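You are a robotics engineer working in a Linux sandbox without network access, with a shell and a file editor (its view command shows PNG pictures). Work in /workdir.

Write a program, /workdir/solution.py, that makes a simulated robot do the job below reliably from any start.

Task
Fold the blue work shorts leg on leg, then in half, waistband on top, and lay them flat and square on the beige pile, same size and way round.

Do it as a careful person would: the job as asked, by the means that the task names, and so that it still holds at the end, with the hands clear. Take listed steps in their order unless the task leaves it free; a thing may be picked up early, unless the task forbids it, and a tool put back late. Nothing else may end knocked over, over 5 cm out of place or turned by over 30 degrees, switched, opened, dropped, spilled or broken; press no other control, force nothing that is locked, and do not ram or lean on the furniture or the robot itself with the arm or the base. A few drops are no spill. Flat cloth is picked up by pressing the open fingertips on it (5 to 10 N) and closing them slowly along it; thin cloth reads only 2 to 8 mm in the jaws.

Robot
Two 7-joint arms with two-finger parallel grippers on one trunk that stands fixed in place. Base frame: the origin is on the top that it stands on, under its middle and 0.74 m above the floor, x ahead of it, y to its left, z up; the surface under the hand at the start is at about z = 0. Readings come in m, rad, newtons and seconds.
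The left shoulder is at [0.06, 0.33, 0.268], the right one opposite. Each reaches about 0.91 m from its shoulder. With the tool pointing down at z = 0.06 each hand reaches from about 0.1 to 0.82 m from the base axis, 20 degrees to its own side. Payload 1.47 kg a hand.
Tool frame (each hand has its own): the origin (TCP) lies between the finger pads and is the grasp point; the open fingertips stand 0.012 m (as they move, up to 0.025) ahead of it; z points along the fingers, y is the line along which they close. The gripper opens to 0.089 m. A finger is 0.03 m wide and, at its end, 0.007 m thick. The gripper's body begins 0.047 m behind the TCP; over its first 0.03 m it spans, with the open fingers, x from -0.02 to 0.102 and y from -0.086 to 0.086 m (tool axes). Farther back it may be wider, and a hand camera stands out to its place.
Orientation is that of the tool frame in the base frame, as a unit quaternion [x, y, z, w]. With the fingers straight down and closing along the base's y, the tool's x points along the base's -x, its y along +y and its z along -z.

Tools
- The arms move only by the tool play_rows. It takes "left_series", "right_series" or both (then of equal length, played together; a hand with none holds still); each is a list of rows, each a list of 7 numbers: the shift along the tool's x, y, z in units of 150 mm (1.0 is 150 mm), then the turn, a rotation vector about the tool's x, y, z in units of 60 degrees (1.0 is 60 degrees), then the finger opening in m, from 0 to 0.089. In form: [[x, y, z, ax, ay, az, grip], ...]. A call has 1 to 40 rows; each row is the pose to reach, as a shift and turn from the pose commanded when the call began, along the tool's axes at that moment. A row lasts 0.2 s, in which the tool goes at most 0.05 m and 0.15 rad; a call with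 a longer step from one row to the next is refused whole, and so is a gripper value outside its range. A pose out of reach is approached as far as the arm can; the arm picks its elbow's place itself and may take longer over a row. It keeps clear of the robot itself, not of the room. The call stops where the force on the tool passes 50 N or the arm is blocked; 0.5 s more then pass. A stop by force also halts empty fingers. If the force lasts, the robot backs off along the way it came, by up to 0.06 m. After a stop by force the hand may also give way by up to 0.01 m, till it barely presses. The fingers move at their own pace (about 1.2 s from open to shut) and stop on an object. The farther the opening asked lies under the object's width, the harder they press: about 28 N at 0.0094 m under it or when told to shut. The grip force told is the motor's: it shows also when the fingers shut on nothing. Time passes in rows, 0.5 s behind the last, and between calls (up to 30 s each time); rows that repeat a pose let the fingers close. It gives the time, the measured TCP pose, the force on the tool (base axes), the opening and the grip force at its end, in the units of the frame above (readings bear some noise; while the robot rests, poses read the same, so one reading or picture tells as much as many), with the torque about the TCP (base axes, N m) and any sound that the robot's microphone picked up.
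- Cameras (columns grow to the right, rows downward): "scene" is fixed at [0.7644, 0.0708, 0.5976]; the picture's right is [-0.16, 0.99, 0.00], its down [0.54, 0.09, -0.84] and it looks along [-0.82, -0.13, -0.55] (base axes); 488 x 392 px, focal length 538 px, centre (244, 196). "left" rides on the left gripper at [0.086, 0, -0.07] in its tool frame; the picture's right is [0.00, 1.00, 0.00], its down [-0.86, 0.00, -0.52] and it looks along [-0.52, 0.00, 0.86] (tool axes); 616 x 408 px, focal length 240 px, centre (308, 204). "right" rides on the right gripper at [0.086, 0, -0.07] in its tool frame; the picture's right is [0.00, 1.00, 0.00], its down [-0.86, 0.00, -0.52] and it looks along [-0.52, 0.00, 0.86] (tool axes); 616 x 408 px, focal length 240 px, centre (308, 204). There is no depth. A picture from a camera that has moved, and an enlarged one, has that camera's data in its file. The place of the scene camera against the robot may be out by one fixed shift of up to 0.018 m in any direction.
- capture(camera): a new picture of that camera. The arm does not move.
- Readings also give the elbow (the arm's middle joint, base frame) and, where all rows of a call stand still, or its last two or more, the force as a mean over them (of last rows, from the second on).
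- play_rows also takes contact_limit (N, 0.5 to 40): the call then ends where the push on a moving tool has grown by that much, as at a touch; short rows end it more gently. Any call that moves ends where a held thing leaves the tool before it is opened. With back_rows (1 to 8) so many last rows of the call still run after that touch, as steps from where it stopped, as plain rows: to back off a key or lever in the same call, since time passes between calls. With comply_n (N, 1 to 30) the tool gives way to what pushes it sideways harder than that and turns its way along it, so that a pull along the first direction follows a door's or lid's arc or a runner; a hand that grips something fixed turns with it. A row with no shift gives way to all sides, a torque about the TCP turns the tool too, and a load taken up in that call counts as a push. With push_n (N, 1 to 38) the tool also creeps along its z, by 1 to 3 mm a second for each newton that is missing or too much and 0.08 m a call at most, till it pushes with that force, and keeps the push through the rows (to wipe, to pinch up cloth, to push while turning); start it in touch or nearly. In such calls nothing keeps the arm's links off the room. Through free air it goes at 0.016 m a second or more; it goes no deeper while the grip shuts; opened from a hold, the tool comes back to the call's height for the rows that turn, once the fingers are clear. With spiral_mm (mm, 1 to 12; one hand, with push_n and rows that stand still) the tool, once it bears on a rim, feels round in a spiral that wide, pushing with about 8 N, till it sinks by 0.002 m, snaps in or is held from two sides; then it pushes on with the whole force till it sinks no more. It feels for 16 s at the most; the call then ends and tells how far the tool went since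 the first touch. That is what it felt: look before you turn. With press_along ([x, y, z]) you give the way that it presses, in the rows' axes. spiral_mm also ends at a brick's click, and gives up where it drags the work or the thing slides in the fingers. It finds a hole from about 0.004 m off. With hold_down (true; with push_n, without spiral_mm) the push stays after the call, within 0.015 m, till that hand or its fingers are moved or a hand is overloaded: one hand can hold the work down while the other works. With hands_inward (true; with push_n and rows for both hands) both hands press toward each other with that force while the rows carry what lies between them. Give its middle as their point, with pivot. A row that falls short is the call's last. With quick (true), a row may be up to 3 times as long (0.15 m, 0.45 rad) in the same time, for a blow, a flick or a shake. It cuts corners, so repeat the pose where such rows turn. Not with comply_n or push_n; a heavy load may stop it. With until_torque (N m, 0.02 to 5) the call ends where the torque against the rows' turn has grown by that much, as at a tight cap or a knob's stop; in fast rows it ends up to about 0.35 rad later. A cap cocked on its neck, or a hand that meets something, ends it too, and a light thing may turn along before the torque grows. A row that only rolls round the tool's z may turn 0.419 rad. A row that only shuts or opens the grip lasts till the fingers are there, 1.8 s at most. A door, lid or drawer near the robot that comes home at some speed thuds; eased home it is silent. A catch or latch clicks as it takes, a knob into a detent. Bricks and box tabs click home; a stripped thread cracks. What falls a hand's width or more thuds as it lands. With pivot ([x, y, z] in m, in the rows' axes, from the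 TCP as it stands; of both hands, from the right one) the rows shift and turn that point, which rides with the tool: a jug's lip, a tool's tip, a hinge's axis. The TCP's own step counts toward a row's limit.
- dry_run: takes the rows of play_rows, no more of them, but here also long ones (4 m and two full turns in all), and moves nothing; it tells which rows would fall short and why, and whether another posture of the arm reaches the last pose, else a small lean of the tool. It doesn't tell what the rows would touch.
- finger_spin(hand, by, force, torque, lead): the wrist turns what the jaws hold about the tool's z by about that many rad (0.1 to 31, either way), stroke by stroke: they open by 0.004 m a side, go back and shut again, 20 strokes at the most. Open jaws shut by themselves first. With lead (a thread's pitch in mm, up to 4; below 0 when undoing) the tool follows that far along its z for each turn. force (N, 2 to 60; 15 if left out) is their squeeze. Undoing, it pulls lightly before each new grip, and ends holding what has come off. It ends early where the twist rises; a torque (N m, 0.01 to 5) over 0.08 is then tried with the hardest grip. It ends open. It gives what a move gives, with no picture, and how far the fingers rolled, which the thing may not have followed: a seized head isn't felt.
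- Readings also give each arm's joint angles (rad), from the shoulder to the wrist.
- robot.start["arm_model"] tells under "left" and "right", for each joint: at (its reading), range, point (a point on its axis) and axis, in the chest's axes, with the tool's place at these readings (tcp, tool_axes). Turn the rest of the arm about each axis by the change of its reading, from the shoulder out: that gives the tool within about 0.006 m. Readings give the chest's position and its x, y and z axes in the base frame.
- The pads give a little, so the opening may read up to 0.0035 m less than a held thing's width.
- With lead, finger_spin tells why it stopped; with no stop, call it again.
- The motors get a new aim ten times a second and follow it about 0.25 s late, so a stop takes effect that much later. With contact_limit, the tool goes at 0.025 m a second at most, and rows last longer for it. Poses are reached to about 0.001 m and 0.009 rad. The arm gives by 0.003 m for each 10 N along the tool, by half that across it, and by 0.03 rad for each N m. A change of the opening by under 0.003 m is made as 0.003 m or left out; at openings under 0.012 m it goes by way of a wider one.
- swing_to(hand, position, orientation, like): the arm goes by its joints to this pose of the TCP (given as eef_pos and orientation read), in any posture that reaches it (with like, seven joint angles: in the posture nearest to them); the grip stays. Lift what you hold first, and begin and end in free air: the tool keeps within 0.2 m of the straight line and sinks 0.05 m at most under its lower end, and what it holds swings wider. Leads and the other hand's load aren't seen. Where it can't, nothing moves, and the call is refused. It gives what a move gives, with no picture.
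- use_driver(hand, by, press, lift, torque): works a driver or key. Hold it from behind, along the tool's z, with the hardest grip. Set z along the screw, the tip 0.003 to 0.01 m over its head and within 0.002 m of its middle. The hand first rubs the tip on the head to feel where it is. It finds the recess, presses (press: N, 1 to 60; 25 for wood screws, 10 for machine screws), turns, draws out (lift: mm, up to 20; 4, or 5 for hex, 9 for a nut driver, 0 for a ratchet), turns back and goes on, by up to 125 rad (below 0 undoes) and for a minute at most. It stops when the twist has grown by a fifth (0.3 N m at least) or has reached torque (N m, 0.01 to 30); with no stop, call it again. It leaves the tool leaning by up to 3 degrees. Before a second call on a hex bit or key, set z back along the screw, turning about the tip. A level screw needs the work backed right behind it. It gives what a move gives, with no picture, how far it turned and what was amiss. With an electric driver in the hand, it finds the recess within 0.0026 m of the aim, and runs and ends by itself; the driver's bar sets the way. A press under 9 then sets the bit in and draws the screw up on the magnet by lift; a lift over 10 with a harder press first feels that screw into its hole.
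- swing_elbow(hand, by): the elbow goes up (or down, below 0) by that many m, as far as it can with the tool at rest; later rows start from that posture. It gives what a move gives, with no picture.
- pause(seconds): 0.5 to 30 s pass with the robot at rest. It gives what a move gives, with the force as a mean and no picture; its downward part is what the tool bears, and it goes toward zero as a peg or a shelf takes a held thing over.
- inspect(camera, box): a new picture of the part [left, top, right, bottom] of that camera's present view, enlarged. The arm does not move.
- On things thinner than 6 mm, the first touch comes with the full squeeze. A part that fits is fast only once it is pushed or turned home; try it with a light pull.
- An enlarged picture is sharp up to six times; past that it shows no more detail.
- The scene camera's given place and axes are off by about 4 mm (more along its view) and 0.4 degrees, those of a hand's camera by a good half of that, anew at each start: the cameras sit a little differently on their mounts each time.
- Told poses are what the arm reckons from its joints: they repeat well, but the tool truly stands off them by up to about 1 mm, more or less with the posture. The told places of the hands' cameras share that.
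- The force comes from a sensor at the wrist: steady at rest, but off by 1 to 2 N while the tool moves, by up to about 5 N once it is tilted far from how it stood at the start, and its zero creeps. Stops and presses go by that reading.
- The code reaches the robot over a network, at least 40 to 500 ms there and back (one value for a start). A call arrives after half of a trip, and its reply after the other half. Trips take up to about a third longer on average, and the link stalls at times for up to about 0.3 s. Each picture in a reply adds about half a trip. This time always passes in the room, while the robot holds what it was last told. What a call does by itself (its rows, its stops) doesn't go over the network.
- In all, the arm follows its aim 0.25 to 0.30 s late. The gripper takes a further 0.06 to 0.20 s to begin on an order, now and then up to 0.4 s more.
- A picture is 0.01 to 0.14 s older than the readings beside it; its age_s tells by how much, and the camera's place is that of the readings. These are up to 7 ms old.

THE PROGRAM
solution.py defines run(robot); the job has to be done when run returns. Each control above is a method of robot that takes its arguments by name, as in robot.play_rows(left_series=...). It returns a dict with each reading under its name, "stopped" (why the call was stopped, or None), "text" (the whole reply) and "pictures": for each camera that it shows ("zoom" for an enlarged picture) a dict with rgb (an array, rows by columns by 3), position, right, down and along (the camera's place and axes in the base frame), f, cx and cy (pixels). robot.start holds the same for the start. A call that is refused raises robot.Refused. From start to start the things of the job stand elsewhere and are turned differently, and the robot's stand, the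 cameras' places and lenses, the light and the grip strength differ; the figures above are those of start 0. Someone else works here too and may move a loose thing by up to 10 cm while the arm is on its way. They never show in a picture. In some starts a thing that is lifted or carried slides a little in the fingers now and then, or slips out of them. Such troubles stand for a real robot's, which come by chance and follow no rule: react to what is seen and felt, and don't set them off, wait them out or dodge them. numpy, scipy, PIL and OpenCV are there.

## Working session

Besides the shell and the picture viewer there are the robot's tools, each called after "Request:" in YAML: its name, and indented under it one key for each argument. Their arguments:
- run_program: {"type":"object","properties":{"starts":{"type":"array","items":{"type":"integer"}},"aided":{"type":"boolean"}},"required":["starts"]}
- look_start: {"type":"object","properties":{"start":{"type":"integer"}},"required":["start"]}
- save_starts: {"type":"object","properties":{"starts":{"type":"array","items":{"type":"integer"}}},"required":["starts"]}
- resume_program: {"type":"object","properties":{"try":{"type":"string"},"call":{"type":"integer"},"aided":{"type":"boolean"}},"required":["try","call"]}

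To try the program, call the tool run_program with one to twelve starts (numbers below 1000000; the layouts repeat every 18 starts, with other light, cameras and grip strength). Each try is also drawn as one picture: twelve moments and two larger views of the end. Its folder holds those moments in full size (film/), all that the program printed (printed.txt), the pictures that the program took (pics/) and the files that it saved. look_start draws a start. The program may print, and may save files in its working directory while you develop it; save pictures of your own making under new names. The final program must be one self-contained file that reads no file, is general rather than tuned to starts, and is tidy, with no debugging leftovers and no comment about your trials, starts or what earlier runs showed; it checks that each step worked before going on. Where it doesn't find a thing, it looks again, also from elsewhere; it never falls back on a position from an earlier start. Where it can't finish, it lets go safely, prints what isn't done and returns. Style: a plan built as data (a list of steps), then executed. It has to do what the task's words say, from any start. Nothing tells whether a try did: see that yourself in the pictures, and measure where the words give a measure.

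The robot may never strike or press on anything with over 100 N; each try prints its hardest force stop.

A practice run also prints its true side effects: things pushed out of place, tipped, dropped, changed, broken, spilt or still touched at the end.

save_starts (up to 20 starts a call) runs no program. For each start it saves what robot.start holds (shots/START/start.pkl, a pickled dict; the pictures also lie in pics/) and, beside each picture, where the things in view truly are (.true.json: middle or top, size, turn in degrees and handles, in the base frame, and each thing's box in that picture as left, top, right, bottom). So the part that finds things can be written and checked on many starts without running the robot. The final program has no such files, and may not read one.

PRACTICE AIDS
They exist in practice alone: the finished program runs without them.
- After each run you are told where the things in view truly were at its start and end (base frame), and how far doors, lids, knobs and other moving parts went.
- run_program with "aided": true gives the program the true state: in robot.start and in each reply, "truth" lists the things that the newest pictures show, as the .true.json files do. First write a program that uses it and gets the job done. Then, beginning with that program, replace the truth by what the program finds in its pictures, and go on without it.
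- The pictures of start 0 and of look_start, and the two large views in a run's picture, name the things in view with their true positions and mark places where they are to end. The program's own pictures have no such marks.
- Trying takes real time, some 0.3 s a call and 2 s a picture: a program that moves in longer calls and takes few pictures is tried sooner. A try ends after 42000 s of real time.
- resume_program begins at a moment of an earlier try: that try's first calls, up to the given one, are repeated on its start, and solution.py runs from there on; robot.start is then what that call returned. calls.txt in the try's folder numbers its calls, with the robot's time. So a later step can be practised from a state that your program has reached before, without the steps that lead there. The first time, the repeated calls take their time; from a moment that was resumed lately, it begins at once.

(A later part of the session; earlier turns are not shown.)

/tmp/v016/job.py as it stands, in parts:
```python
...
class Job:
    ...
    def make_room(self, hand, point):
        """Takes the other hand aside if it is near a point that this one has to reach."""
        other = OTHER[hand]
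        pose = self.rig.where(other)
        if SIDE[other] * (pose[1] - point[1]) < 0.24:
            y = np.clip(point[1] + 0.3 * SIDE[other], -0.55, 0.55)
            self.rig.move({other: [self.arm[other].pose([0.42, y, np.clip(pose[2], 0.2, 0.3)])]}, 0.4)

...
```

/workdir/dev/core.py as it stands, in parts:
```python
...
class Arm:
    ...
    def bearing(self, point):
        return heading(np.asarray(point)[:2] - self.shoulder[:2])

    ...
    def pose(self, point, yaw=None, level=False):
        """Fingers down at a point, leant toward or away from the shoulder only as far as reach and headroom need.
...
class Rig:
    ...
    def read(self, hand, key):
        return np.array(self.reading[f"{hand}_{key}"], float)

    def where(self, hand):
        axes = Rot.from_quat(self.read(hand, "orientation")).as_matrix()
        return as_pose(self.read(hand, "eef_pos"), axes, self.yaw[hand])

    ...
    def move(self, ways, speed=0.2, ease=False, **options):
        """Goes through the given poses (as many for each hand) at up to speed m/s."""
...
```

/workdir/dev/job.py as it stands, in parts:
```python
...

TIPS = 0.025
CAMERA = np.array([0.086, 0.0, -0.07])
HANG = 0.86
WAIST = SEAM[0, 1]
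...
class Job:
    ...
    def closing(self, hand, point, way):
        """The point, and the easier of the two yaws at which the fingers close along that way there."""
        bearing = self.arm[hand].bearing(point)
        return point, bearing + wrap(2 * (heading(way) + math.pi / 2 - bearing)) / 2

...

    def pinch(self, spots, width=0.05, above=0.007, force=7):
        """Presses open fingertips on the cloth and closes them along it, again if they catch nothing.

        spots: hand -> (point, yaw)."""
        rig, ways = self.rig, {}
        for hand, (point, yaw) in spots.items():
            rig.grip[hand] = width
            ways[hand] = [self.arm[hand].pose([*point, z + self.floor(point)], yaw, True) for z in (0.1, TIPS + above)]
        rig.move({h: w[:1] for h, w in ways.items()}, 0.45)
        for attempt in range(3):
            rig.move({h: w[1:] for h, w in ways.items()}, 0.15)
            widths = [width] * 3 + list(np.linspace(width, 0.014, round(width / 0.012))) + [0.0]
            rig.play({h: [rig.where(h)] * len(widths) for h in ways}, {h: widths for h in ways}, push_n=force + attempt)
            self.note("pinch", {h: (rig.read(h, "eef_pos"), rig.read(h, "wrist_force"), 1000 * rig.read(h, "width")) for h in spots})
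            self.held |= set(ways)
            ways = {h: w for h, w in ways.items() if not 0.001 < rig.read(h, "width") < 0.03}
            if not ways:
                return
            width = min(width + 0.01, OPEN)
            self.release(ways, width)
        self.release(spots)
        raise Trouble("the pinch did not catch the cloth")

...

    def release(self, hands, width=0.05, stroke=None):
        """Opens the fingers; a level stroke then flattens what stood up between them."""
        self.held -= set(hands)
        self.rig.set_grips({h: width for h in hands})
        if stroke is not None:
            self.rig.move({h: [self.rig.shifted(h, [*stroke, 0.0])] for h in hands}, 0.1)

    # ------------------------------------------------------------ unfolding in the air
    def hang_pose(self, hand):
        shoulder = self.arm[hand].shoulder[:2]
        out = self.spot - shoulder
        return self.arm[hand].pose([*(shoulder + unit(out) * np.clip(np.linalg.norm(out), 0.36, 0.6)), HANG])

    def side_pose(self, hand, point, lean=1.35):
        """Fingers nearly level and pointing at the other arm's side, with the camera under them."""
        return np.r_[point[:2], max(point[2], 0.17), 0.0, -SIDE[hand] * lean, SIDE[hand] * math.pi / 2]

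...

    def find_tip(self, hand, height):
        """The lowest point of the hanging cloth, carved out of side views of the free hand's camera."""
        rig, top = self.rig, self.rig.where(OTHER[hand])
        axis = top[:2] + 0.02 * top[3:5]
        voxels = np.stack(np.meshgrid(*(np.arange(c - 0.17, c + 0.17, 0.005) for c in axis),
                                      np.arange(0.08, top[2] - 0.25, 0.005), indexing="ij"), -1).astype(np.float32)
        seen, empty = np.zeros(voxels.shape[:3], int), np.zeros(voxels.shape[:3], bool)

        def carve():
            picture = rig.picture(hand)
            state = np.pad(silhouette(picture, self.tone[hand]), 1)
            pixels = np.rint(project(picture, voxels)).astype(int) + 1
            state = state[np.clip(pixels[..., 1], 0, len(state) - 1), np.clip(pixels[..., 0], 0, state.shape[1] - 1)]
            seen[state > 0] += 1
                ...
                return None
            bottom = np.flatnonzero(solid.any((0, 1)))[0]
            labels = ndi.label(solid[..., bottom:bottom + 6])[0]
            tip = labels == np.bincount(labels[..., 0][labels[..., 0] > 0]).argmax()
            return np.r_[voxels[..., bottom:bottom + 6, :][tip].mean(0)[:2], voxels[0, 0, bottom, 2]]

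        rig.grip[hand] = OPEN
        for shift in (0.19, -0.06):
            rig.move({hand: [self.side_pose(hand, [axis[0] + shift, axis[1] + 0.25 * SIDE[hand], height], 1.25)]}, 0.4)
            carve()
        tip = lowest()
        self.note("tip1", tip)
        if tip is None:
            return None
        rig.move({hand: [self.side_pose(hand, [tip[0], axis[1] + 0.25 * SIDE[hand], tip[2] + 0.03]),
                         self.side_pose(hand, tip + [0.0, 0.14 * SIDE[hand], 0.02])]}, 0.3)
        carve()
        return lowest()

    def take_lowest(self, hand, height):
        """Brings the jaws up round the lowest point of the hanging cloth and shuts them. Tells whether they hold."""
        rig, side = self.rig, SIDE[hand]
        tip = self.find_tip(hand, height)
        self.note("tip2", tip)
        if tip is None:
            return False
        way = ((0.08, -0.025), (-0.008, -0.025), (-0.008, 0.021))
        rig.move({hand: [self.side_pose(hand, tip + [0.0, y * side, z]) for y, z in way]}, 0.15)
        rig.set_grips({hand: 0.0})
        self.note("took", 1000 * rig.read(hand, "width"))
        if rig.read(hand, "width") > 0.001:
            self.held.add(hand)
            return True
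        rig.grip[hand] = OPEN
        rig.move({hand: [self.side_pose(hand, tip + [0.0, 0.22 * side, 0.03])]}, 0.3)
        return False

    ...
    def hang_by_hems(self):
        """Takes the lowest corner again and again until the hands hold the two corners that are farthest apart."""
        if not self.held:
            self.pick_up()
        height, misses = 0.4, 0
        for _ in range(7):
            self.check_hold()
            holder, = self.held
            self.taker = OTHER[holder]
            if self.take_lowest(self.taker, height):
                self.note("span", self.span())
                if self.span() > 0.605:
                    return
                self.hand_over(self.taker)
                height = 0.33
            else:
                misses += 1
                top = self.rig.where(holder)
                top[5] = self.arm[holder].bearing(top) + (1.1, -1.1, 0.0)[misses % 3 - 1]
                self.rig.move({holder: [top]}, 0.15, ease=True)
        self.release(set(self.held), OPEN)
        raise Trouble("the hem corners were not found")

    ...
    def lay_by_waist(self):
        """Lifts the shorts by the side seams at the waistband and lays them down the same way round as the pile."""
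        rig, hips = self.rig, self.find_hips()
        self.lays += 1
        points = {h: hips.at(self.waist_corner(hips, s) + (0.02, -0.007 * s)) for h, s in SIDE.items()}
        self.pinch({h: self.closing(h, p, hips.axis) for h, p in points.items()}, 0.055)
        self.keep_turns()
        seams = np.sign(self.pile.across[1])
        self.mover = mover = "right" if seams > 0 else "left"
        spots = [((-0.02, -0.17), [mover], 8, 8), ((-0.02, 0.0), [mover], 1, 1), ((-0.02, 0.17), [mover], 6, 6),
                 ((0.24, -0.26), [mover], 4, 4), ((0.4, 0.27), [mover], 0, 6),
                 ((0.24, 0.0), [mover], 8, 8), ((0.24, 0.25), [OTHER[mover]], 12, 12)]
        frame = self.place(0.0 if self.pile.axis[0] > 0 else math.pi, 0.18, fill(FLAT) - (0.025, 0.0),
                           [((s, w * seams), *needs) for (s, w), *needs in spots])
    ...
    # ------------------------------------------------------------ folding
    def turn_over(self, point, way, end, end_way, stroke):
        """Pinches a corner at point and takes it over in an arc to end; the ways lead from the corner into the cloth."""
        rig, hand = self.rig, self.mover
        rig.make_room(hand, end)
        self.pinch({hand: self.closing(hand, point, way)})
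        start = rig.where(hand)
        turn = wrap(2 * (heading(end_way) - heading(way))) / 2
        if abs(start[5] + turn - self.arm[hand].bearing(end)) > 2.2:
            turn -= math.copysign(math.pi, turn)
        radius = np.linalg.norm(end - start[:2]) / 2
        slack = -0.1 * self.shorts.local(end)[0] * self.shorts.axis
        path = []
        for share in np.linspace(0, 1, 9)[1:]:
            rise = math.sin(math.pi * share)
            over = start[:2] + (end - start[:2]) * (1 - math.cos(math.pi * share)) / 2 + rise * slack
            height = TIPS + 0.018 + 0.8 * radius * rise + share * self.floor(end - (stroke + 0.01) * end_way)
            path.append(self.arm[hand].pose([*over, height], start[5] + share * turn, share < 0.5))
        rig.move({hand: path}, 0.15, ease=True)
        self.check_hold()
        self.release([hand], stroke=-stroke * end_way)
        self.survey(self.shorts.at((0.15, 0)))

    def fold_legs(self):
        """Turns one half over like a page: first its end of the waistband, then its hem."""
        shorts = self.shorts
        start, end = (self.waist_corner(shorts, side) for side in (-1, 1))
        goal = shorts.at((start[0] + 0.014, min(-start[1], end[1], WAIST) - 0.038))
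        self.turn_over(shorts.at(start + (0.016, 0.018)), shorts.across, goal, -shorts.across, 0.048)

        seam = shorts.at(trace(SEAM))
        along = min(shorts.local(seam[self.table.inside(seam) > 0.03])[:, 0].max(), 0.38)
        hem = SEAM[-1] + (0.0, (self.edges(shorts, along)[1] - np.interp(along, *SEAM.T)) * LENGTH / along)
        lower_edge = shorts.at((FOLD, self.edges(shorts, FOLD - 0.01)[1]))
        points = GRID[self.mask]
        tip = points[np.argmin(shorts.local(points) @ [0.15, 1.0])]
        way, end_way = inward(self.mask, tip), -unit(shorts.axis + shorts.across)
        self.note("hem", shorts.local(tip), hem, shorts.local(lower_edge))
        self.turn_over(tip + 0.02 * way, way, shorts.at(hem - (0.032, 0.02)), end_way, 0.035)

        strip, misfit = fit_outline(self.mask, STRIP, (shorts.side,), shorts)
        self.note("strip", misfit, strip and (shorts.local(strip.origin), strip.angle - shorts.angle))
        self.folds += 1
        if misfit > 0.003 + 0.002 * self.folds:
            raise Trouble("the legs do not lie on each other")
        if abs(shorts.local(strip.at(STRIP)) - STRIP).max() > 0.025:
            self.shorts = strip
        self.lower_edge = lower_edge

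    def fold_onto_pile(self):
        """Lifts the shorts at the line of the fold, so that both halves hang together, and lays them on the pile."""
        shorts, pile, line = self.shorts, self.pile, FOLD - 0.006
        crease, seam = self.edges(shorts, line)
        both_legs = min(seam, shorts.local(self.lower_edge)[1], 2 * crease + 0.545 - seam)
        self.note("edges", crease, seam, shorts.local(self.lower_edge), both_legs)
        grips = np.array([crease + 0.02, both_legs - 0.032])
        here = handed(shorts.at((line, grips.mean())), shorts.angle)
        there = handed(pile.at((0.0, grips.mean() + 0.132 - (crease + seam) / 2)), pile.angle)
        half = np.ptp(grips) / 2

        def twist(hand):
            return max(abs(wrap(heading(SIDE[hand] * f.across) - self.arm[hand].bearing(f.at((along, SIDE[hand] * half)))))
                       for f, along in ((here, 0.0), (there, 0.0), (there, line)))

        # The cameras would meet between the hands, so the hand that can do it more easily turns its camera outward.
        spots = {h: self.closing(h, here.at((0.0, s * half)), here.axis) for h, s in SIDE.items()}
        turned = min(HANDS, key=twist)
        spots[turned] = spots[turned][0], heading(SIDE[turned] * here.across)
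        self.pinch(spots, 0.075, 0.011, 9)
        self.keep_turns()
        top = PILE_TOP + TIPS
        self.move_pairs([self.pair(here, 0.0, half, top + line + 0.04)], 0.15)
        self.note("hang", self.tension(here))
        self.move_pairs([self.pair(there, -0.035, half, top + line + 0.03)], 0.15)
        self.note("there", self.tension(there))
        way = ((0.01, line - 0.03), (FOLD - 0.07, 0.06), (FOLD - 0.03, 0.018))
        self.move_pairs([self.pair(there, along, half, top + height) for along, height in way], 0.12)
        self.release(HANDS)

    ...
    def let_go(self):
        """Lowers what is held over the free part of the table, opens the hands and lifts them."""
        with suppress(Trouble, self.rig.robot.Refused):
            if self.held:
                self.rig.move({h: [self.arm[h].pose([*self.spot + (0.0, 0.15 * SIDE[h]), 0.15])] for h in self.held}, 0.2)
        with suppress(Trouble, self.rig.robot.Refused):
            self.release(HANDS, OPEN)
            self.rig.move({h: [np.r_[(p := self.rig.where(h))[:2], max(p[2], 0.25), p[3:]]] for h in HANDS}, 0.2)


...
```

```bash
cd /tmp; cat takes.py; python3 takes.py 2>&1 | tail -120
```

```text
import sys,glob,re,numpy as np
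np.set_printoptions(precision=3,suppress=True,linewidth=200)
rows=[]
for f in sorted(glob.glob('/workdir/runs/01[1-9]*/log.txt')+glob.glob('/workdir/runs/02*/log.txt')):
    L=open(f).read().split('\n')
    def truth(l):
        m=re.search(r"'own_corners': (\[\[.*?\]\])",l); return np.array(eval(m[1])) if m else None
    for i,l in enumerate(L):
        if '] took' not in l: continue
        w=float(l.split()[-1])
        pre=[truth(x) for x in L[:i] if '] pic' in x and '_hang' in x][-3:]
        if not pre or pre[-1] is None: continue
        C=pre[-1]; tip=[x for x in L[:i] if '] tip2' in x][-1]; tip=np.array(tip.split('tip2')[1].strip(' []').split(),float)
        pl=[x for x in L[:i] if '  . play' in x][-1]; m=re.search(r' ([lr]) p\[([^\]]*)\]',pl); tcp=np.array(m[2].split(),float)
        low=C[:,2].argmin(); o=np.argsort(C[:,2])[1]
        nxt=next((x for x in L[i:] if '] pic' in x and truth(x) is not None),None)
        out='?'
        if nxt:
            D=truth(nxt); out=f"after {np.linalg.norm(D[low]-D[o]):.3f} "+nxt.split()[3][-5:]
        tr=next((x for x in L[i+1:] if 'TROUBLE' in x or '] took' in x or '== lay_by' in x),'')
        span=L[i+1].split()[-1][:5] if 'span' in L[i+1] else '-'
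        sw=np.ptp(np.array([p[low] for p in pre if p is not None]),axis=0)
        rows.append((C[o,2]-C[low,2],f"{f[14:26]} {m[1]} {'HHWW'[low]}{'HHWW'[o]} d{C[o]-C[low]} tip-H{tip-C[low]} tcp-H z{tcp[2]-C[low,2]:.3f} sw{sw[:2]} w{w:.1f} span {span} {out} {tr.split(']')[-1][:26] if 'took' not in tr else ''}"))
for _,r in sorted(rows): print(r)
019_start191 r HW d[0.094 0.114 0.   ] tip-H[ 0.026  0.073 -0.015] tcp-H z0.006 sw[0.089 0.023] w3.9 span 0.653 after 0.446 _wide  == lay_by_waist
012_start126 l WW d[-0.022 -0.02   0.006] tip-H[-0.001 -0.059 -0.049] tcp-H z-0.024 sw[0.012 0.024] w3.2 span 0.484 after 0.232 _hang 
012_start129 r HW d[-0.005 -0.054  0.007] tip-H[ 0.021 -0.09  -0.009] tcp-H z0.014 sw[0.004 0.01 ] w0.0 span - after 0.056 _hang 
012_start129 r HW d[-0.021 -0.052  0.01 ] tip-H[ 0.003 -0.065 -0.011] tcp-H z0.015 sw[0.002 0.001] w4.8 span 0.488 after 0.056 _hang 
020_start230 l HW d[ 0.041 -0.078  0.011] tip-H[-0.009 -0.018  0.001] tcp-H z0.022 sw[0.013 0.004] w4.1 span 0.625 after 0.398 _wide  == lay_by_waist
020_start217 l HW d[ 0.07  -0.083  0.015] tip-H[ 0.023 -0.046  0.011] tcp-H z0.032 sw[0.029 0.059] w2.8 span 0.624 after 0.467 _wide  == lay_by_waist
018_start204 r HW d[0.117 0.037 0.017] tip-H[-0.014 -0.002 -0.002] tcp-H z0.018 sw[0.024 0.029] w2.8 span 0.584 after 0.474 _hang 
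013_start144 r HW d[0.035 0.083 0.018] tip-H[0.01  0.031 0.012] tcp-H z0.037 sw[0.009 0.034] w3.6 span 0.640 after 0.413 _wide  == lay_by_waist
020_start230 r WH d[-0.016 -0.125  0.019] tip-H[-0.03  -0.054  0.004] tcp-H z0.026 sw[0.027 0.029] w10.4 span 0.598 after 0.434 _hang 
012_start130 r HW d[-0.017 -0.013  0.02 ] tip-H[ 0.007 -0.054 -0.003] tcp-H z0.023 sw[0.025 0.049] w0.0 span - after 0.031 _hang 
012_start130 r HW d[-0.018 -0.012  0.02 ] tip-H[ 0.013 -0.014  0.004] tcp-H z0.029 sw[0.001 0.002] w5.6 span 0.526 after 0.025 _hang 
020_start217 r HW d[ 0.111 -0.022  0.02 ] tip-H[0.025 0.012 0.002] tcp-H z0.023 sw[0.01 0.02] w2.8 span 0.580 after 0.479 _hang 
018_start209 r HW d[-0.083  0.09   0.021] tip-H[-0.027  0.014  0.005] tcp-H z0.026 sw[0.006 0.018] w2.3 span 0.527 after 0.486 _hang 
012_start126 l HW d[-0.095 -0.071  0.022] tip-H[-0.01  -0.028  0.018] tcp-H z0.044 sw[0.028 0.027] w2.4 span 0.636 after 0.402 _wide  TROUBLE the waistband doe
019_start187 r HW d[-0.069  0.112  0.022] tip-H[-0.063  0.013  0.007] tcp-H z0.028 sw[0.056 0.019] w3.2 span 0.621 after 0.354 _wide  == lay_by_waist
012_start133 l HW d[0.042 0.109 0.023] tip-H[ 0.     0.024 -0.002] tcp-H z0.047 sw[0.048 0.011] w1.6 span 0.638 after 0.474 _wide  TROUBLE the waistband doe
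012_start126 r HH d[-0.032 -0.09   0.023] tip-H[-0.029 -0.059  0.013] tcp-H z0.038 sw[0.015 0.018] w4.8 span 0.471 after 0.074 _hang 
019_start187 l HH d[0.001 0.064 0.023] tip-H[ 0.003  0.019 -0.008] tcp-H z0.013 sw[0.002 0.002] w5.8 span 0.476 after 0.656 _hang 
018_start204 l HW d[ 0.036 -0.086  0.025] tip-H[-0.023  0.062  0.036] tcp-H z0.058 sw[0.012 0.012] w0.0 span - after 0.104 _hang 
013_start147 l HW d[0.019 0.049 0.026] tip-H[-0.011  0.017 -0.011] tcp-H z0.014 sw[0.005 0.028] w3.3 span 0.660 after 0.393 _wide  == lay_by_waist
018_start204 l HW d[ 0.051 -0.088  0.026] tip-H[-0.02  -0.015  0.006] tcp-H z0.028 sw[0.001 0.002] w4.4 span 0.654 after 0.342 _wide  == lay_by_waist
013_start148 r HW d[-0.015 -0.023  0.027] tip-H[ 0.016 -0.001  0.007] tcp-H z0.033 sw[0.014 0.008] w4.4 span 0.639 after 0.321 _wide  == lay_by_waist
020_start233 r HW d[0.023 0.002 0.027] tip-H[-0.021 -0.024  0.003] tcp-H z0.024 sw[0.011 0.06 ] w3.9 span 0.643 after 0.047 _wide  TROUBLE the waistband doe
019_start191 l HH d[ 0.046 -0.002  0.028] tip-H[-0.006  0.024  0.006] tcp-H z0.027 sw[0.004 0.004] w2.7 span 0.558 after 0.671 _hang 
020_start228 r HW d[ 0.026 -0.012  0.029] tip-H[-0.007  0.012  0.007] tcp-H z0.028 sw[0.005 0.032] w4.4 span 0.604 after 0.044 _hang 
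013_start146 r HW d[0.045 0.041 0.03 ] tip-H[0.017 0.002 0.011] tcp-H z0.037 sw[0.041 0.05 ] w3.2 span 0.647 after 0.081 _wide  TROUBLE the waistband doe
020_start223 r HW d[-0.022 -0.029  0.03 ] tip-H[ 0.004 -0.035  0.011] tcp-H z0.032 sw[0.008 0.028] w4.1 span 0.653 after 0.037 _wide  TROUBLE the waistband doe
018_start204 l HH d[ 0.037 -0.038  0.032] tip-H[-0.019 -0.092 -0.002] tcp-H z0.019 sw[0.005 0.002] w3.2 span 0.438 after 0.576 _hang 
013_start151 r HW d[0.015 0.066 0.032] tip-H[-0.02   0.034  0.005] tcp-H z0.030 sw[0.013 0.085] w3.6 span 0.642 after 0.468 _wide  == lay_by_waist
018_start206 l HW d[-0.058  0.05   0.032] tip-H[ 0.023 -0.03   0.035] tcp-H z0.055 sw[0.033 0.143] w6.7 span 0.646 after 0.271 _wide  TROUBLE the waistband doe
019_start211 r HW d[0.007 0.031 0.032] tip-H[0.002 0.01  0.013] tcp-H z0.034 sw[0.008 0.029] w3.6 span 0.645 after 0.068 _wide  TROUBLE the waistband doe
013_start147 r HW d[ 0.013 -0.019  0.033] tip-H[-0.028 -0.016  0.007] tcp-H z0.033 sw[0.02  0.081] w3.6 span 0.638 after 0.040 _wide  TROUBLE the waistband doe
020_start231 r HW d[ 0.038 -0.082  0.033] tip-H[-0.015  0.005  0.01 ] tcp-H z0.030 sw[0.105 0.077] w3.4 span 0.653 after 0.376 _wide  == lay_by_waist
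013_start146 r HW d[0.105 0.031 0.034] tip-H[ 0.002 -0.006  0.005] tcp-H z0.031 sw[0.006 0.025] w3.2 span 0.667 ?  TROUBLE stopped in row 7 
016_start164 r HW d[0.035 0.034 0.034] tip-H[0.022 0.016 0.011] tcp-H z0.031 sw[0.034 0.044] w2.4 span 0.665 after 0.402 _wide  == lay_by_waist
018_start209 r HW d[ 0.017 -0.022  0.034] tip-H[-0.015 -0.011  0.009] tcp-H z0.029 sw[0.048 0.059] w3.9 span 0.654 after 0.473 _wide  == lay_by_waist
018_start204 r HW d[ 0.026 -0.007  0.035] tip-H[-0.001  0.034  0.004] tcp-H z0.024 sw[0.019 0.017] w3.2 span 0.646 after 0.467 _wide  == lay_by_waist
019_start207 r HW d[0.011 0.01  0.035] tip-H[-0.014 -0.013 -0.001] tcp-H z0.019 sw[0.026 0.057] w2.6 span 0.655 after 0.475 _wide  == lay_by_waist
020_start217 r HW d[-0.065 -0.064  0.035] tip-H[-0.063 -0.077  0.033] tcp-H z0.054 sw[0.013 0.011] w3.6 span 0.624 after 0.467 _wide  TROUBLE the waistband doe
020_start228 l HW d[ 0.008 -0.039  0.035] tip-H[-0.016  0.04   0.03 ] tcp-H z0.050 sw[0.023 0.014] w2.9 span 0.632 after 0.369 _wide  == lay_by_waist
016_start165 r HW d[-0.035  0.057  0.036] tip-H[-0.033  0.007  0.003] tcp-H z0.023 sw[0.012 0.048] w3.2 span 0.650 after 0.458 _wide  == lay_by_waist
018_start203 r HW d[0.032 0.08  0.036] tip-H[-0.009  0.011  0.008] tcp-H z0.029 sw[0.011 0.033] w2.4 span 0.643 after 0.428 _wide  == lay_by_waist
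018_start209 l HW d[ 0.117 -0.075  0.036] tip-H[-0.007 -0.006  0.004] tcp-H z0.025 sw[0.013 0.008] w3.2 span 0.679 after 0.446 _wide  == lay_by_waist
019_start187 r HW d[0.022 0.026 0.036] tip-H[-0.007 -0.048  0.013] tcp-H z0.033 sw[0.038 0.057] w2.9 span 0.640 after 0.323 _wide  == lay_by_waist
020_start223 l HW d[-0.093 -0.048  0.036] tip-H[-0.018 -0.055  0.02 ] tcp-H z0.040 sw[0.021 0.048] w0.0 span - after 0.131 _hang 
012_start133 r HW d[0.083 0.006 0.038] tip-H[ 0.007 -0.009  0.003] tcp-H z0.029 sw[0.017 0.026] w2.1 span 0.654 after 0.422 _wide  TROUBLE the waistband doe
016_start162 l HW d[0.07  0.053 0.038] tip-H[ 0.002 -0.022  0.004] tcp-H z0.024 sw[0.012 0.013] w2.7 span 0.657 after 0.442 _wide  == lay_by_waist
016_start166 r HW d[0.015 0.024 0.038] tip-H[ 0.006 -0.016  0.007] tcp-H z0.028 sw[0.001 0.082] w8.0 span 0.661 after 0.382 _wide  == lay_by_waist
018_start169 r HW d[-0.017  0.032  0.038] tip-H[-0.018 -0.056  0.015] tcp-H z0.036 sw[0.062 0.022] w2.4 span 0.643 after 0.348 _wide  == lay_by_waist
020_start223 l HW d[-0.105 -0.041  0.039] tip-H[-0.049 -0.078  0.003] tcp-H z0.023 sw[0.006 0.017] w0.0 span - after 0.128 _hang 
020_start223 l HW d[-0.124 -0.009  0.039] tip-H[-0.009 -0.017  0.006] tcp-H z0.026 sw[0.006 0.023] w0.0 span - after 0.120 _hang 
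019_start191 r HW d[ 0.039 -0.044  0.04 ] tip-H[-0.004  0.01   0.018] tcp-H z0.039 sw[0.059 0.092] w3.6 span 0.634 after 0.356 _wide  == lay_by_waist
020_start223 l HW d[-0.101 -0.05   0.04 ] tip-H[-0.032 -0.06   0.016] tcp-H z0.036 sw[0.01  0.017] w0.0 span - after 0.142 _hang 
013_start151 l HW d[0.007 0.123 0.041] tip-H[-0.004  0.033  0.026] tcp-H z0.052 sw[0.036 0.037] w0.8 span - after 0.131 _hang 
018_start209 l HH d[ 0.104 -0.013  0.041] tip-H[0.053 0.088 0.007] tcp-H z0.027 sw[0.    0.002] w4.4 span 0.456 after 0.557 _hang 
020_start223 l HW d[-0.131 -0.032  0.041] tip-H[-0.017 -0.035  0.003] tcp-H z0.025 sw[0.002 0.013] w0.0 span - after 0.132 _hang 
020_start233 l HW d[0.015 0.016 0.041] tip-H[-0.003  0.004 -0.001] tcp-H z0.019 sw[0.01  0.016] w2.4 span 0.677 after 0.414 _wide  == lay_by_waist
013_start151 l HW d[0.089 0.095 0.042] tip-H[-0.003 -0.009  0.009] tcp-H z0.040 sw[0.011 0.009] w2.0 span 0.694 ?  TROUBLE stopped in row 12
012_start127 r HW d[0.003 0.113 0.042] tip-H[ 0.015 -0.006  0.022] tcp-H z0.048 sw[0.041 0.014] w3.6 span 0.641 after 0.436 _wide 
013_start160 r HW d[ 0.076 -0.067  0.042] tip-H[-0.018 -0.063  0.018] tcp-H z0.046 sw[0.045 0.038] w2.4 span 0.634 after 0.318 _wide  == lay_by_waist
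020_start223 l HW d[-0.102 -0.058  0.042] tip-H[-0.033 -0.069  0.018] tcp-H z0.038 sw[0.015 0.026] w0.0 span - ?  TROUBLE the hem corners w
020_start223 l HW d[-0.121 -0.038  0.042] tip-H[-0.049 -0.048  0.028] tcp-H z0.048 sw[0.017 0.018] w1.1 span 0.666 after 0.119 _hang  TROUBLE the cloth slipped
018_start198 l HW d[ 0.073 -0.027  0.043] tip-H[-0.004  0.003  0.01 ] tcp-H z0.031 sw[0.012 0.013] w2.0 span 0.655 after 0.386 _wide  == lay_by_waist
020_start223 l HW d[-0.113 -0.04   0.043] tip-H[-0.04  -0.071  0.007] tcp-H z0.028 sw[0.006 0.01 ] w0.0 span - after 0.132 _hang 
013_start148 r HW d[0.127 0.031 0.047] tip-H[ 0.002 -0.007  0.008] tcp-H z0.034 sw[0.003 0.018] w2.3 span 0.650 after 0.438 _wide  == lay_by_waist
013_start146 l HW d[ 0.096 -0.041  0.048] tip-H[-0.002  0.     0.001] tcp-H z0.028 sw[0.018 0.024] w2.9 span 0.581 after 0.492 _hang 
019_start207 r HW d[-0.075 -0.029  0.049] tip-H[-0.021 -0.103  0.057] tcp-H z0.077 sw[0.006 0.016] w2.6 span 0.621 after 0.259 _wide  TROUBLE the waistband doe
013_start144 l HW d[ 0.086 -0.1    0.05 ] tip-H[ 0.007 -0.011  0.008] tcp-H z0.033 sw[0.014 0.015] w2.3 span 0.599 after 0.482 _hang 
012_start140 r HW d[-0.02   0.13   0.051] tip-H[0.024 0.052 0.022] tcp-H z0.048 sw[0.034 0.061] w3.2 span 0.643 after 0.470 _wide 
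018_start206 l HW d[0.011 0.059 0.059] tip-H[ 0.002 -0.015  0.009] tcp-H z0.031 sw[0.015 0.037] w4.8 span 0.636 after 0.470 _wide  == lay_by_waist
019_start208 r HW d[-0.07   0.007  0.059] tip-H[-0.001 -0.033  0.007] tcp-H z0.027 sw[0.017 0.024] w3.7 span 0.650 after 0.416 _wide  == lay_by_waist
020_start223 l HW d[-0.034 -0.146  0.06 ] tip-H[-0.022  0.01   0.003] tcp-H z0.023 sw[0.004 0.003] w3.3 span 0.515 after 0.491 _hang 
020_start231 l HW d[ 0.029 -0.105  0.061] tip-H[-0.011 -0.007  0.018] tcp-H z0.039 sw[0.008 0.002] w3.0 span 0.473 after 0.474 _hang 
013_start148 l HW d[0.08  0.122 0.063] tip-H[ 0.005 -0.023  0.025] tcp-H z0.052 sw[0.009 0.003] w2.3 span 0.580 after 0.472 _hang 
013_start151 l HW d[ 0.04  -0.111  0.063] tip-H[-0.02  -0.002  0.009] tcp-H z0.035 sw[0.009 0.008] w3.2 span 0.500 after 0.459 _hang 
019_start187 l HW d[ 0.055 -0.114  0.064] tip-H[-0.011 -0.019  0.002] tcp-H z0.023 sw[0.014 0.004] w3.8 span 0.510 after 0.454 _hang 
019_start211 l HW d[-0.006 -0.109  0.064] tip-H[-0.008  0.005  0.013] tcp-H z0.033 sw[0.038 0.04 ] w3.6 span 0.652 after 0.445 _wide  == lay_by_waist
018_start209 l HW d[ 0.065 -0.109  0.065] tip-H[-0.009 -0.022  0.004] tcp-H z0.025 sw[0.001 0.005] w2.3 span 0.507 after 0.480 _hang 
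019_start191 l HW d[ 0.081 -0.097  0.065] tip-H[-0.01  -0.059  0.017] tcp-H z0.037 sw[0.004 0.009] w3.3 span 0.487 after 0.462 _hang 
019_start207 l HW d[ 0.023 -0.122  0.065] tip-H[-0.018 -0.018  0.009] tcp-H z0.030 sw[0.002 0.001] w3.6 span 0.503 after 0.451 _hang 
016_start178 r HW d[0.087 0.018 0.066] tip-H[-0.004  0.031  0.006] tcp-H z0.027 sw[0.059 0.038] w2.9 span 0.664 after 0.438 _wide  == lay_by_waist
013_start148 l HW d[-0.034 -0.128  0.066] tip-H[-0.012  0.012  0.004] tcp-H z0.029 sw[0.001 0.001] w2.9 span 0.507 after 0.472 _hang 
020_start233 l HW d[ 0.075 -0.113  0.066] tip-H[-0.004 -0.004  0.02 ] tcp-H z0.041 sw[0.003 0.006] w3.3 span 0.479 after 0.476 _hang 
013_start147 l HW d[ 0.048 -0.126  0.067] tip-H[-0.013 -0.021  0.001] tcp-H z0.027 sw[0.007 0.003] w3.6 span 0.503 after 0.448 _hang 
019_start211 l HW d[ 0.038 -0.116  0.067] tip-H[-0.014 -0.021  0.008] tcp-H z0.030 sw[0.006 0.004] w4.3 span 0.491 after 0.459 _hang 
018_start169 l HW d[ 0.006 -0.128  0.068] tip-H[-0.015 -0.016  0.003] tcp-H z0.023 sw[0.001 0.001] w4.0 span 0.513 after 0.457 _hang 
016_start166 l HW d[ 0.058 -0.154  0.07 ] tip-H[-0.021 -0.007  0.   ] tcp-H z0.021 sw[0.001 0.   ] w3.6 span 0.511 after 0.469 _hang 
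019_start208 l HW d[-0.013 -0.129  0.071] tip-H[-0.018 -0.01   0.003] tcp-H z0.024 sw[0.004 0.004] w4.1 span 0.515 after 0.473 _hang 
018_start206 l HW d[ 0.062 -0.125  0.072] tip-H[ 0.002 -0.049  0.036] tcp-H z0.056 sw[0.006 0.002] w3.6 span 0.481 after 0.259 _hang 
016_start164 l HW d[-0.083 -0.07   0.074] tip-H[-0.016  0.007  0.008] tcp-H z0.029 sw[0.024 0.016] w3.3 span 0.502 after 0.477 _hang 
018_start204 l HW d[ 0.041 -0.117  0.074] tip-H[-0.01  -0.031  0.008] tcp-H z0.029 sw[0.003 0.004] w3.6 span 0.465 after 0.450 _hang 
020_start217 l HH d[-0.031  0.065  0.075] tip-H[-0.034  0.006 -0.002] tcp-H z0.020 sw[0.007 0.01 ] w3.6 span 0.557 after 0.689 _hang 
012_start130 l HW d[ 0.091 -0.118  0.076] tip-H[-0.009 -0.026  0.002] tcp-H z0.028 sw[0.003 0.005] w4.0 span 0.518 after 0.365 _hang 
016_start178 l HW d[ 0.047 -0.108  0.076] tip-H[-0.021 -0.003  0.002] tcp-H z0.023 sw[0.023 0.008] w2.9 span 0.483 after 0.465 _hang 
018_start203 l HW d[ 0.045 -0.118  0.077] tip-H[-0.019 -0.007  0.004] tcp-H z0.024 sw[0.005 0.002] w3.5 span 0.498 after 0.451 _hang 
016_start165 l HW d[ 0.02  -0.135  0.078] tip-H[-0.02  -0.009  0.002] tcp-H z0.023 sw[0.002 0.   ] w4.3 span 0.522 after 0.442 _hang 
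020_start230 l HW d[-0.126 -0.079  0.078] tip-H[-0.033  0.008  0.002] tcp-H z0.023 sw[0.011 0.03 ] w4.8 span 0.510 after 0.427 _hang 
020_start228 l HW d[ 0.076 -0.089  0.079] tip-H[-0.014 -0.084  0.045] tcp-H z0.065 sw[0.003 0.005] w4.7 span 0.454 after 0.414 _hang 
013_start160 l HW d[ 0.066 -0.114  0.079] tip-H[-0.022 -0.015  0.002] tcp-H z0.028 sw[0.013 0.005] w3.5 span 0.478 after 0.444 _hang 
012_start133 l HW d[ 0.022 -0.133  0.081] tip-H[-0.021 -0.013  0.   ] tcp-H z0.026 sw[0.024 0.008] w3.7 span 0.497 after 0.454 _hang 
013_start146 l HW d[-0.092 -0.063  0.084] tip-H[-0.017 -0.003  0.004] tcp-H z0.029 sw[0.009 0.016] w2.6 span 0.538 after 0.488 _hang 
012_start140 l HW d[-0.083 -0.066  0.085] tip-H[-0.031  0.021  0.002] tcp-H z0.028 sw[0.018 0.029] w4.4 span 0.506 after 0.425 _hang 
012_start127 l HW d[-0.017 -0.128  0.091] tip-H[-0.013 -0.006  0.006] tcp-H z0.032 sw[0.011 0.008] w3.6 span 0.509 after 0.470 _hang 
020_start217 l HW d[ 0.056 -0.094  0.092] tip-H[-0.001 -0.017  0.036] tcp-H z0.059 sw[0.008 0.004] w4.0 span 0.469 after 0.437 _hang 
012_start129 l HW d[-0.006 -0.149  0.096] tip-H[-0.011 -0.037  0.007] tcp-H z0.032 sw[0.009 0.   ] w3.2 span 0.533 after 0.304 _hang 
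016_start162 r HW d[-0.039  0.098  0.097] tip-H[-0.006  0.024  0.012] tcp-H z0.033 sw[0.027 0.014] w3.0 span 0.539 after 0.463 _hang 
018_start198 r HW d[-0.036  0.101  0.098] tip-H[-0.005  0.019  0.009] tcp-H z0.030 sw[0.02  0.003] w2.4 span 0.542 after 0.464 _hang 
013_start144 r HW d[-0.074  0.086  0.1  ] tip-H[-0.02   0.064  0.041] tcp-H z0.067 sw[0.016 0.022] w3.6 span 0.501 after 0.382 _hang 
019_start207 l HH d[ 0.031 -0.008  0.109] tip-H[-0.005 -0.005  0.006] tcp-H z0.028 sw[0.002 0.002] w2.3 span 0.544 after 0.715 _hang 
018_start206 r HW d[0.113 0.043 0.11 ] tip-H[-0.006 -0.007  0.008] tcp-H z0.029 sw[0.03 0.02] w3.2 span 0.565 after 0.464 _hang 
012_start126 r HH d[-0.077  0.091  0.113] tip-H[-0.002 -0.007  0.006] tcp-H z0.032 sw[0.001 0.003] w4.0 span 0.601 after 0.704 _hang 
012_start126 r HH d[-0.093  0.076  0.113] tip-H[-0.026 -0.077  0.016] tcp-H z0.042 sw[0.028 0.075] w0.0 span - after 0.166 _hang 
019_start211 l HH d[ 0.116 -0.007  0.212] tip-H[ 0.    -0.015  0.006] tcp-H z0.027 sw[0.001 0.012] w2.3 span 0.651 after 0.647 _wide  TROUBLE the waistband doe
020_start228 l HW d[ 0.066 -0.104  0.309] tip-H[-0.012  0.002  0.012] tcp-H z0.033 sw[0.002 0.003] w2.9 span 0.636 after 0.452 _wide  TROUBLE the waistband doe
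012_start130 l HW d[0.16  0.116 0.317] tip-H[0.002 0.008 0.001] tcp-H z0.027 sw[0.002 0.023] w2.4 span 0.655 after 0.488 _wide  TROUBLE the waistband doe
012_start129 l HW d[0.228 0.031 0.323] tip-H[ 0.006 -0.009  0.002] tcp-H z0.028 sw[0.011 0.03 ] w3.2 span 0.654 after 0.481 _wide  TROUBLE the waistband doe
020_start228 l HW d[ 0.094 -0.191  0.327] tip-H[-0.003 -0.002  0.005] tcp-H z0.024 sw[0.006 0.03 ] w2.9 span 0.657 after 0.454 _wide  TROUBLE the waistband doe
```

```bash
cd /workdir; python3 - <<'E'
p='/workdir/dev/job.py'; s=open(p).read()
def rep(a,b,n=1):
    global s
    assert s.count(a)==n,(a,s.count(a)); s=s.replace(a,b)
rep('''    def pinch(self, spots, width=0.05, above=0.007, force=7):
        """Presses open fingertips on the cloth and closes them along it, again if they catch nothing.
''','''    def pinch(self, spots, width=0.05, above=0.007, force=7, layers=1):
        """Presses open fingertips on the cloth and closes them along it, again if they catch too few layers.
''')
rep('''            ways = {h: w for h, w in ways.items() if not 0.001 < rig.read(h, "width") < 0.03}
''','''            least = LAYER * layers if layers > 1 and attempt < 2 else 0.001
            ways = {h: w for h, w in ways.items() if not least < rig.read(h, "width") < 0.03}
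''')
rep("TIPS = 0.025\n","TIPS = 0.025\nLAYER = 0.0016\n")
rep("for h, p in points.items()}, 0.055)","for h, p in points.items()}, 0.055, layers=2)")
rep("self.pinch(spots, 0.075, 0.011, 9)","self.pinch(spots, 0.075, 0.011, 9, layers=4)")
rep("def turn_over(self, point, way, end, end_way, stroke):","def turn_over(self, point, way, end, end_way, stroke, layers):")
rep("self.pinch({hand: self.closing(hand, point, way)})","self.pinch({hand: self.closing(hand, point, way)}, layers=layers)")
rep("-shorts.across, 0.048)","-shorts.across, 0.048, 2)")
rep("end_way, 0.035)","end_way, 0.035, 1)")
rep("def find_tip(self, hand, height):","def find_tip(self, hand):")
rep('''np.arange(c - 0.17, c + 0.17, 0.005) for c in axis),
                                      np.arange(0.08, top[2] - 0.25, 0.005)''','''np.arange(c - 0.16, c + 0.16, 0.005) for c in axis),
                                      np.arange(top[2] - 0.76, top[2] - 0.25, 0.005)''')
rep("axis[1] + 0.25 * SIDE[hand], height], 1.25)","axis[1] + 0.25 * SIDE[hand], 0.33], 1.25)")
rep('''        if tip is None:
            return None
        rig.move({hand: [self.side_pose(hand, [tip[0]''','''        if tip is None:
            return None
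        tip[:2] = np.clip(tip[:2], axis - 0.1, axis + 0.1)
        rig.move({hand: [self.side_pose(hand, [tip[0]''')
rep("def take_lowest(self, hand, height):","def take_lowest(self, hand):")
rep("tip = self.find_tip(hand, height)","tip = self.find_tip(hand)")
rep("(-0.008, 0.021))","(-0.008, 0.014))")
rep('''        height, misses = 0.4, 0
''','''        misses = 0
''')
rep("self.take_lowest(self.taker, height)","self.take_lowest(self.taker)")
rep('''                height = 0.33
            else:
                misses += 1
                top = self.rig.where(holder)
                top[5] = self.arm[holder].bearing(top) + (1.1, -1.1, 0.0)[misses % 3 - 1]
                self.rig.move({holder: [top]}, 0.15, ease=True)
        self.release(set(self.held), OPEN)
''','''            elif misses < 2:
                top = self.rig.where(holder)
                top[5] = self.arm[holder].bearing(top) + (1.1, -1.1)[misses]
                self.rig.move({holder: [top]}, 0.15, ease=True)
                misses += 1
            else:
                break
        self.put_down()
''')
rep('''    # ------------------------------------------------------------ unfolding in the air
''','''    def put_down(self):
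        """Lowers what is held onto the free part of the table and lets it go."""
        for hand in set(HANDS) - self.held if self.held else ():
            self.rig.make_room(OTHER[hand], self.spot)
        if self.held:
            apart = 0.15 * (len(self.held) - 1)
            self.rig.move({h: [self.arm[h].pose([*self.spot + (0.0, apart * SIDE[h]), 0.15])] for h in self.held}, 0.2)
        self.release(HANDS, OPEN)

    # ------------------------------------------------------------ unfolding in the air
''')
rep('''        """Lowers what is held over the free part of the table, opens the hands and lifts them."""
        with suppress(Trouble, self.rig.robot.Refused):
            if self.held:
                self.rig.move({h: [self.arm[h].pose([*self.spot + (0.0, 0.15 * SIDE[h]), 0.15])] for h in self.held}, 0.2)
''','''        """Puts down what is held and lifts the open hands."""
        with suppress(Trouble, self.rig.robot.Refused):
            self.put_down()
''')
rep('''        for hand in set(HANDS) - self.held if self.held else ():
            self.rig.make_room(OTHER[hand], self.spot)
''','''        if len(self.held) == 1:
            self.rig.make_room(*self.held, self.spot)
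''')
open(p,'w').write(s)
E
cat /tmp/clear.py; cat dev/mockrun.py; cat dev/dbg.py
```

```text
import sys,os; sys.path.insert(0,'/workdir/dev')
import mockrun as M
from mockrun import *
import io, contextlib
for layout in map(int,sys.argv[1:]):
    m=M.setup(layout); exp.START=layout+18; m.log=lambda *a: print(*a) if a[0] in ("TROUBLE","place") or "Traceback" in str(a[0]) else None
    keep={}
    init=Job.__init__
    def ini(s,r,init=init): init(s,r); keep['job']=s
    Job.__init__=ini
    buf=io.StringIO()
    with contextlib.redirect_stdout(buf): exp.run(m,"mock")
    Job.__init__=init
    job=keep['job']; out={}
    for i,(tag,t,q,err) in enumerate(m.trace):
        for h in err:
            a=job.arm[h]; L,H=a.links(q[h]); r=a.room(np.r_[L,H]).min(); pole=np.linalg.norm(L[:,:2]-MAST,axis=1).min()
            o=out.setdefault((tag,h),[9,9,0,-9,0]); 
            if r<o[0]: o[0]=r; o[4]=t
            o[1]=min(o[1],pole); o[2]=max(o[2],err[h][0]); o[3]=max(o[3],q[h][1])
    print('LAYOUT',layout,job.rig.tucked,'t',round(m.t),[l for l in buf.getvalue().split('\n') if ' s: ' not in l and l], 'swings',len(getattr(m,'swings',[])))
    for h in HANDS: print('  ',h[0],' | '.join(f"{k[0]} r{min(v[0],0.999):.3f}@{v[4]:.0f} p{v[1]:.2f} e{v[2]:.3f} q{v[3]:.1f}" for k,v in out.items() if k[1]==h))
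    if os.environ.get("W"):
        a0,b0=eval(os.environ["W"]); h=os.environ.get("H","left"); a=job.arm[h]
        for tag,t,q,err in m.trace:
            if a0<=t<=b0 and h in err:
                tcp,tool,P,X=a.forward(q[h]); L,H=a.links(q[h]); R=a.room(np.r_[L,H])
                print(tag,'%.1f'%t,'tcp',tcp.round(2),'el',P[3].round(2),'wr',P[4].round(2),'room %.3f'%R.min(),R.argmin(),'pole %.2f'%np.linalg.norm(L[:,:2]-MAST,axis=1).min(),'sw %.2f'%a.swivel(q[h]),q[h].round(1))
        print(getattr(m,"swings",[]))
"""runs exp.py on the kinematic stand-in, with ideal outcomes"""
import sys, glob, json, pickle
sys.path.insert(0, "/workdir/dev"); sys.path.insert(0, "/tmp")
import exp, job as J
from exp import *
from kin import Mock
from t2 import report
TABLES = {0: (0.29, -0.175, 0), 1: (0.25, 0.11, 0), 16: (0.25, 0.11, 0), 2: (0.265, 0.115, -45), 14: (0.265, 0.115, -45), 7: (0.2, -0.13, 0), 11: (0.2, -0.13, 0), 4: (0.25, 0.015, 0), 5: (0.25, 0.015, 0), 10: (0.25, 0.015, 0), 12: (0.25, 0.015, 0)}
def setup(layout):
    m = Mock(layout); m.last = {"t": 0}; m.truth = None
    m.log = lambda *a: (print("   ", *a) if a[0] in ("round", "place", "TROUBLE") or "Traceback" in str(a[0]) else None)
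    th = [t for f in glob.glob(f"/workdir/shots/{layout}/pics/*.true.json") for t in json.load(open(f))["things"]]
    pile = ([t for t in th if "beige" in t["name"] and t["centre"][2] > 0.02] + [dict(centre=[0.365, 0.359], yaw=95)])[0]; heap = ([t for t in th if "blue" in t["name"]] + [dict(centre=[0.33, -0.11])])[0]
    x, y, a = TABLES.get(layout, (0.25, -0.085, 0))
    J.table_tone = lambda p: (0, 150)
    J.find_table = lambda *k: Box([x, y], toward(math.radians(a)), [0.7, 1.1])
    table = J.find_table()
    Rig.picture = lambda s, c: None
    def paint(P):
        im = np.zeros(GRID.shape[:2], np.uint8); cv2.fillPoly(im, [((P - GRID[0, 0]) / CELL)[:, ::-1].astype(np.int32)], 1); return (im > 0) & (table.inside(GRID) > 0.004)
    ang = math.radians(pile["yaw"] - 90); PF = Frame(Frame(pile["centre"][:2], ang).at((-0.135, -0.154)), ang)
    J.pile_mask = lambda *k: paint(PF.at(FOLDED)) & (m.tag != "pile")
    state = {"n": 0}
    place = Job.__dict__.get("place0") or Job.place; Job.place0 = place
    def pl(s, *k): state["frame"] = place(s, *k); state["job"] = s; return state["frame"]
    Job.place = pl
    def shape():
        t = m.tag
        if t in ("round", "recover"): return np.array(heap["centre"][:2]) + [[0.1, 0.1], [0.1, -0.1], [-0.1, -0.1], [-0.1, 0.1]]
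        f = state["frame"]
        if t == "wide": return f.at(np.r_[[0.36, 0] - SEAM[:6] * [1, -1], [(0, 0.32), (0.07, 0), (0, -0.32)], [0.36, 0] - SEAM[5::-1]])
        if t == "waist": return f.at(FLAT - [0.018, 0])
        if t == "pile": return PF.at(FOLDED)
        f = state["job"].shorts; state["n"] += 1
        if state["n"] == 1: return f.at(np.r_[FLAT[:9], [(0.44, -0.1), (0.25, -0.25), (0.12, 0.0), (0, 0)]])
        return f.at(np.r_[FLAT[:9], [(0, 0)]])
    J.cloth_mask = lambda *k: paint(shape())
    def find_tip(s, hand, height):
        top = s.rig.where(OTHER[hand]); axis = top[:2]; tip = np.r_[axis + [0.04, 0.04], top[2] - (0.66 if state.setdefault("tips", []).append(1) or len(state["tips"]) > int(__import__("os").environ.get("N", 1)) else 0.55)]
        for shift in (0.19, -0.06): s.rig.move({hand: [s.side_pose(hand, [axis[0] + shift, axis[1] + 0.25 * SIDE[hand], height], 1.25)]}, 0.4)
        s.rig.move({hand: [s.side_pose(hand, [tip[0], axis[1] + 0.25 * SIDE[hand], tip[2] + 0.02], 1.4), s.side_pose(hand, tip + [0.0, 0.14 * SIDE[hand], 0.0])]}, 0.3)
        return tip
    Job.find_tip = find_tip
    Job.tension = lambda s, f: 3.0 * (s.span() > (0.63 if m.tag == "wide" else 0.34))
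    return m
def detail(m):
    import os
    h = os.environ.get("H")
    if not h: return
    arm = Arm(m.start, h); last = None
    for tag, t, q, err in m.trace[::int(os.environ.get("S", 3))]:
        if h not in err or tag not in os.environ.get("T", tag): continue
        tcp, tool, P, A = arm.forward(q[h]); L = arm.links(q[h]); hi = L[L[:, 2] > 0.535]
        print(f"{tag} {t:5.1f} tcp{np.round(tcp,2)} el{np.round(P[3],2)} wr{np.round(P[4],2)} y{(hi[:,1]*SIDE[h]).max() if len(hi) else 0:5.2f} sw{arm.swivel(q[h]):5.2f} q{np.round(q[h],1)} e{err[h][0]:.3f}")
if __name__ == "__main__":
    for layout in map(int, sys.argv[1:]):
        print("LAYOUT", layout); m = setup(layout); exp.START = layout + 18; exp.run(m, "mock"); report(m); detail(m); print(getattr(m, "swings", []))
"""logging wrapper for practice runs"""
import os, pickle, sys, json, traceback
import numpy as np, cv2
START = int(os.getcwd().split("start")[-1].split("_")[0]) if "start" in os.getcwd() else -1
np.set_printoptions(precision=3, suppress=True, linewidth=220)
class Spy:
    def __init__(s, robot):
        s.robot, s.start, s.Refused = robot, robot.start, robot.Refused
        s.truth = robot.start.get("truth"); s.n = 0; s.tag = ""; s.last = robot.start; s.f = open("log.txt", "w")
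    def log(s, *a):
        print(f"[{s.n} t{s.last['t']}]", *a, file=s.f, flush=True)
    def blue(s):
        b = [t for t in s.truth or [] if "blue" in t["name"]]
        return b[0] if b else None
    def __getattr__(s, name):
        fn = getattr(s.robot, name)
        def call(**kw):
            s.n += 1
            r = fn(**kw)
            if r.get("truth") and name in ("capture", "inspect"): s.truth = r["truth"]
            if "t" in r:
                s.last = r
                hs = [h for h in ("left", "right") if h + "_series" in kw or kw.get("hand") == h]
                rows = len(kw.get("left_series") or kw.get("right_series") or [])
                s.log("  .", name, rows or kw.get("by", ""), *(f"{h[0]} p{np.array(r[h+'_eef_pos'])} F{r[h+'_wrist_force']} w{r[h+'_width']} q{np.round(r[h+'_joint angles'],2)}" for h in hs), r["stopped"] or "")
                odd = [l for l in r["text"].split("\n") if ":" not in l[:24] or "sound" in l[:24]]
                if odd: s.log("  ..", " | ".join(odd)[:400])
            for cam, p in (r.get("pictures") or {}).items():
                n = f"s{s.n:03d}_{cam}_{s.tag}"
                cv2.imwrite(n + ".png", np.ascontiguousarray(np.asarray(p["rgb"])[..., ::-1]))
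                pickle.dump(dict(p, truth=r.get("truth"), last={k: v for k, v in s.last.items() if k not in ("pictures", "text")}), open(n + ".pkl", "wb"))
                b = s.blue() if r.get("truth") else None
                s.log("pic", n, b and {k: b[k] for k in ("own_corners", "neck", "lies_open", "top_z")})
            return r
        return call
```

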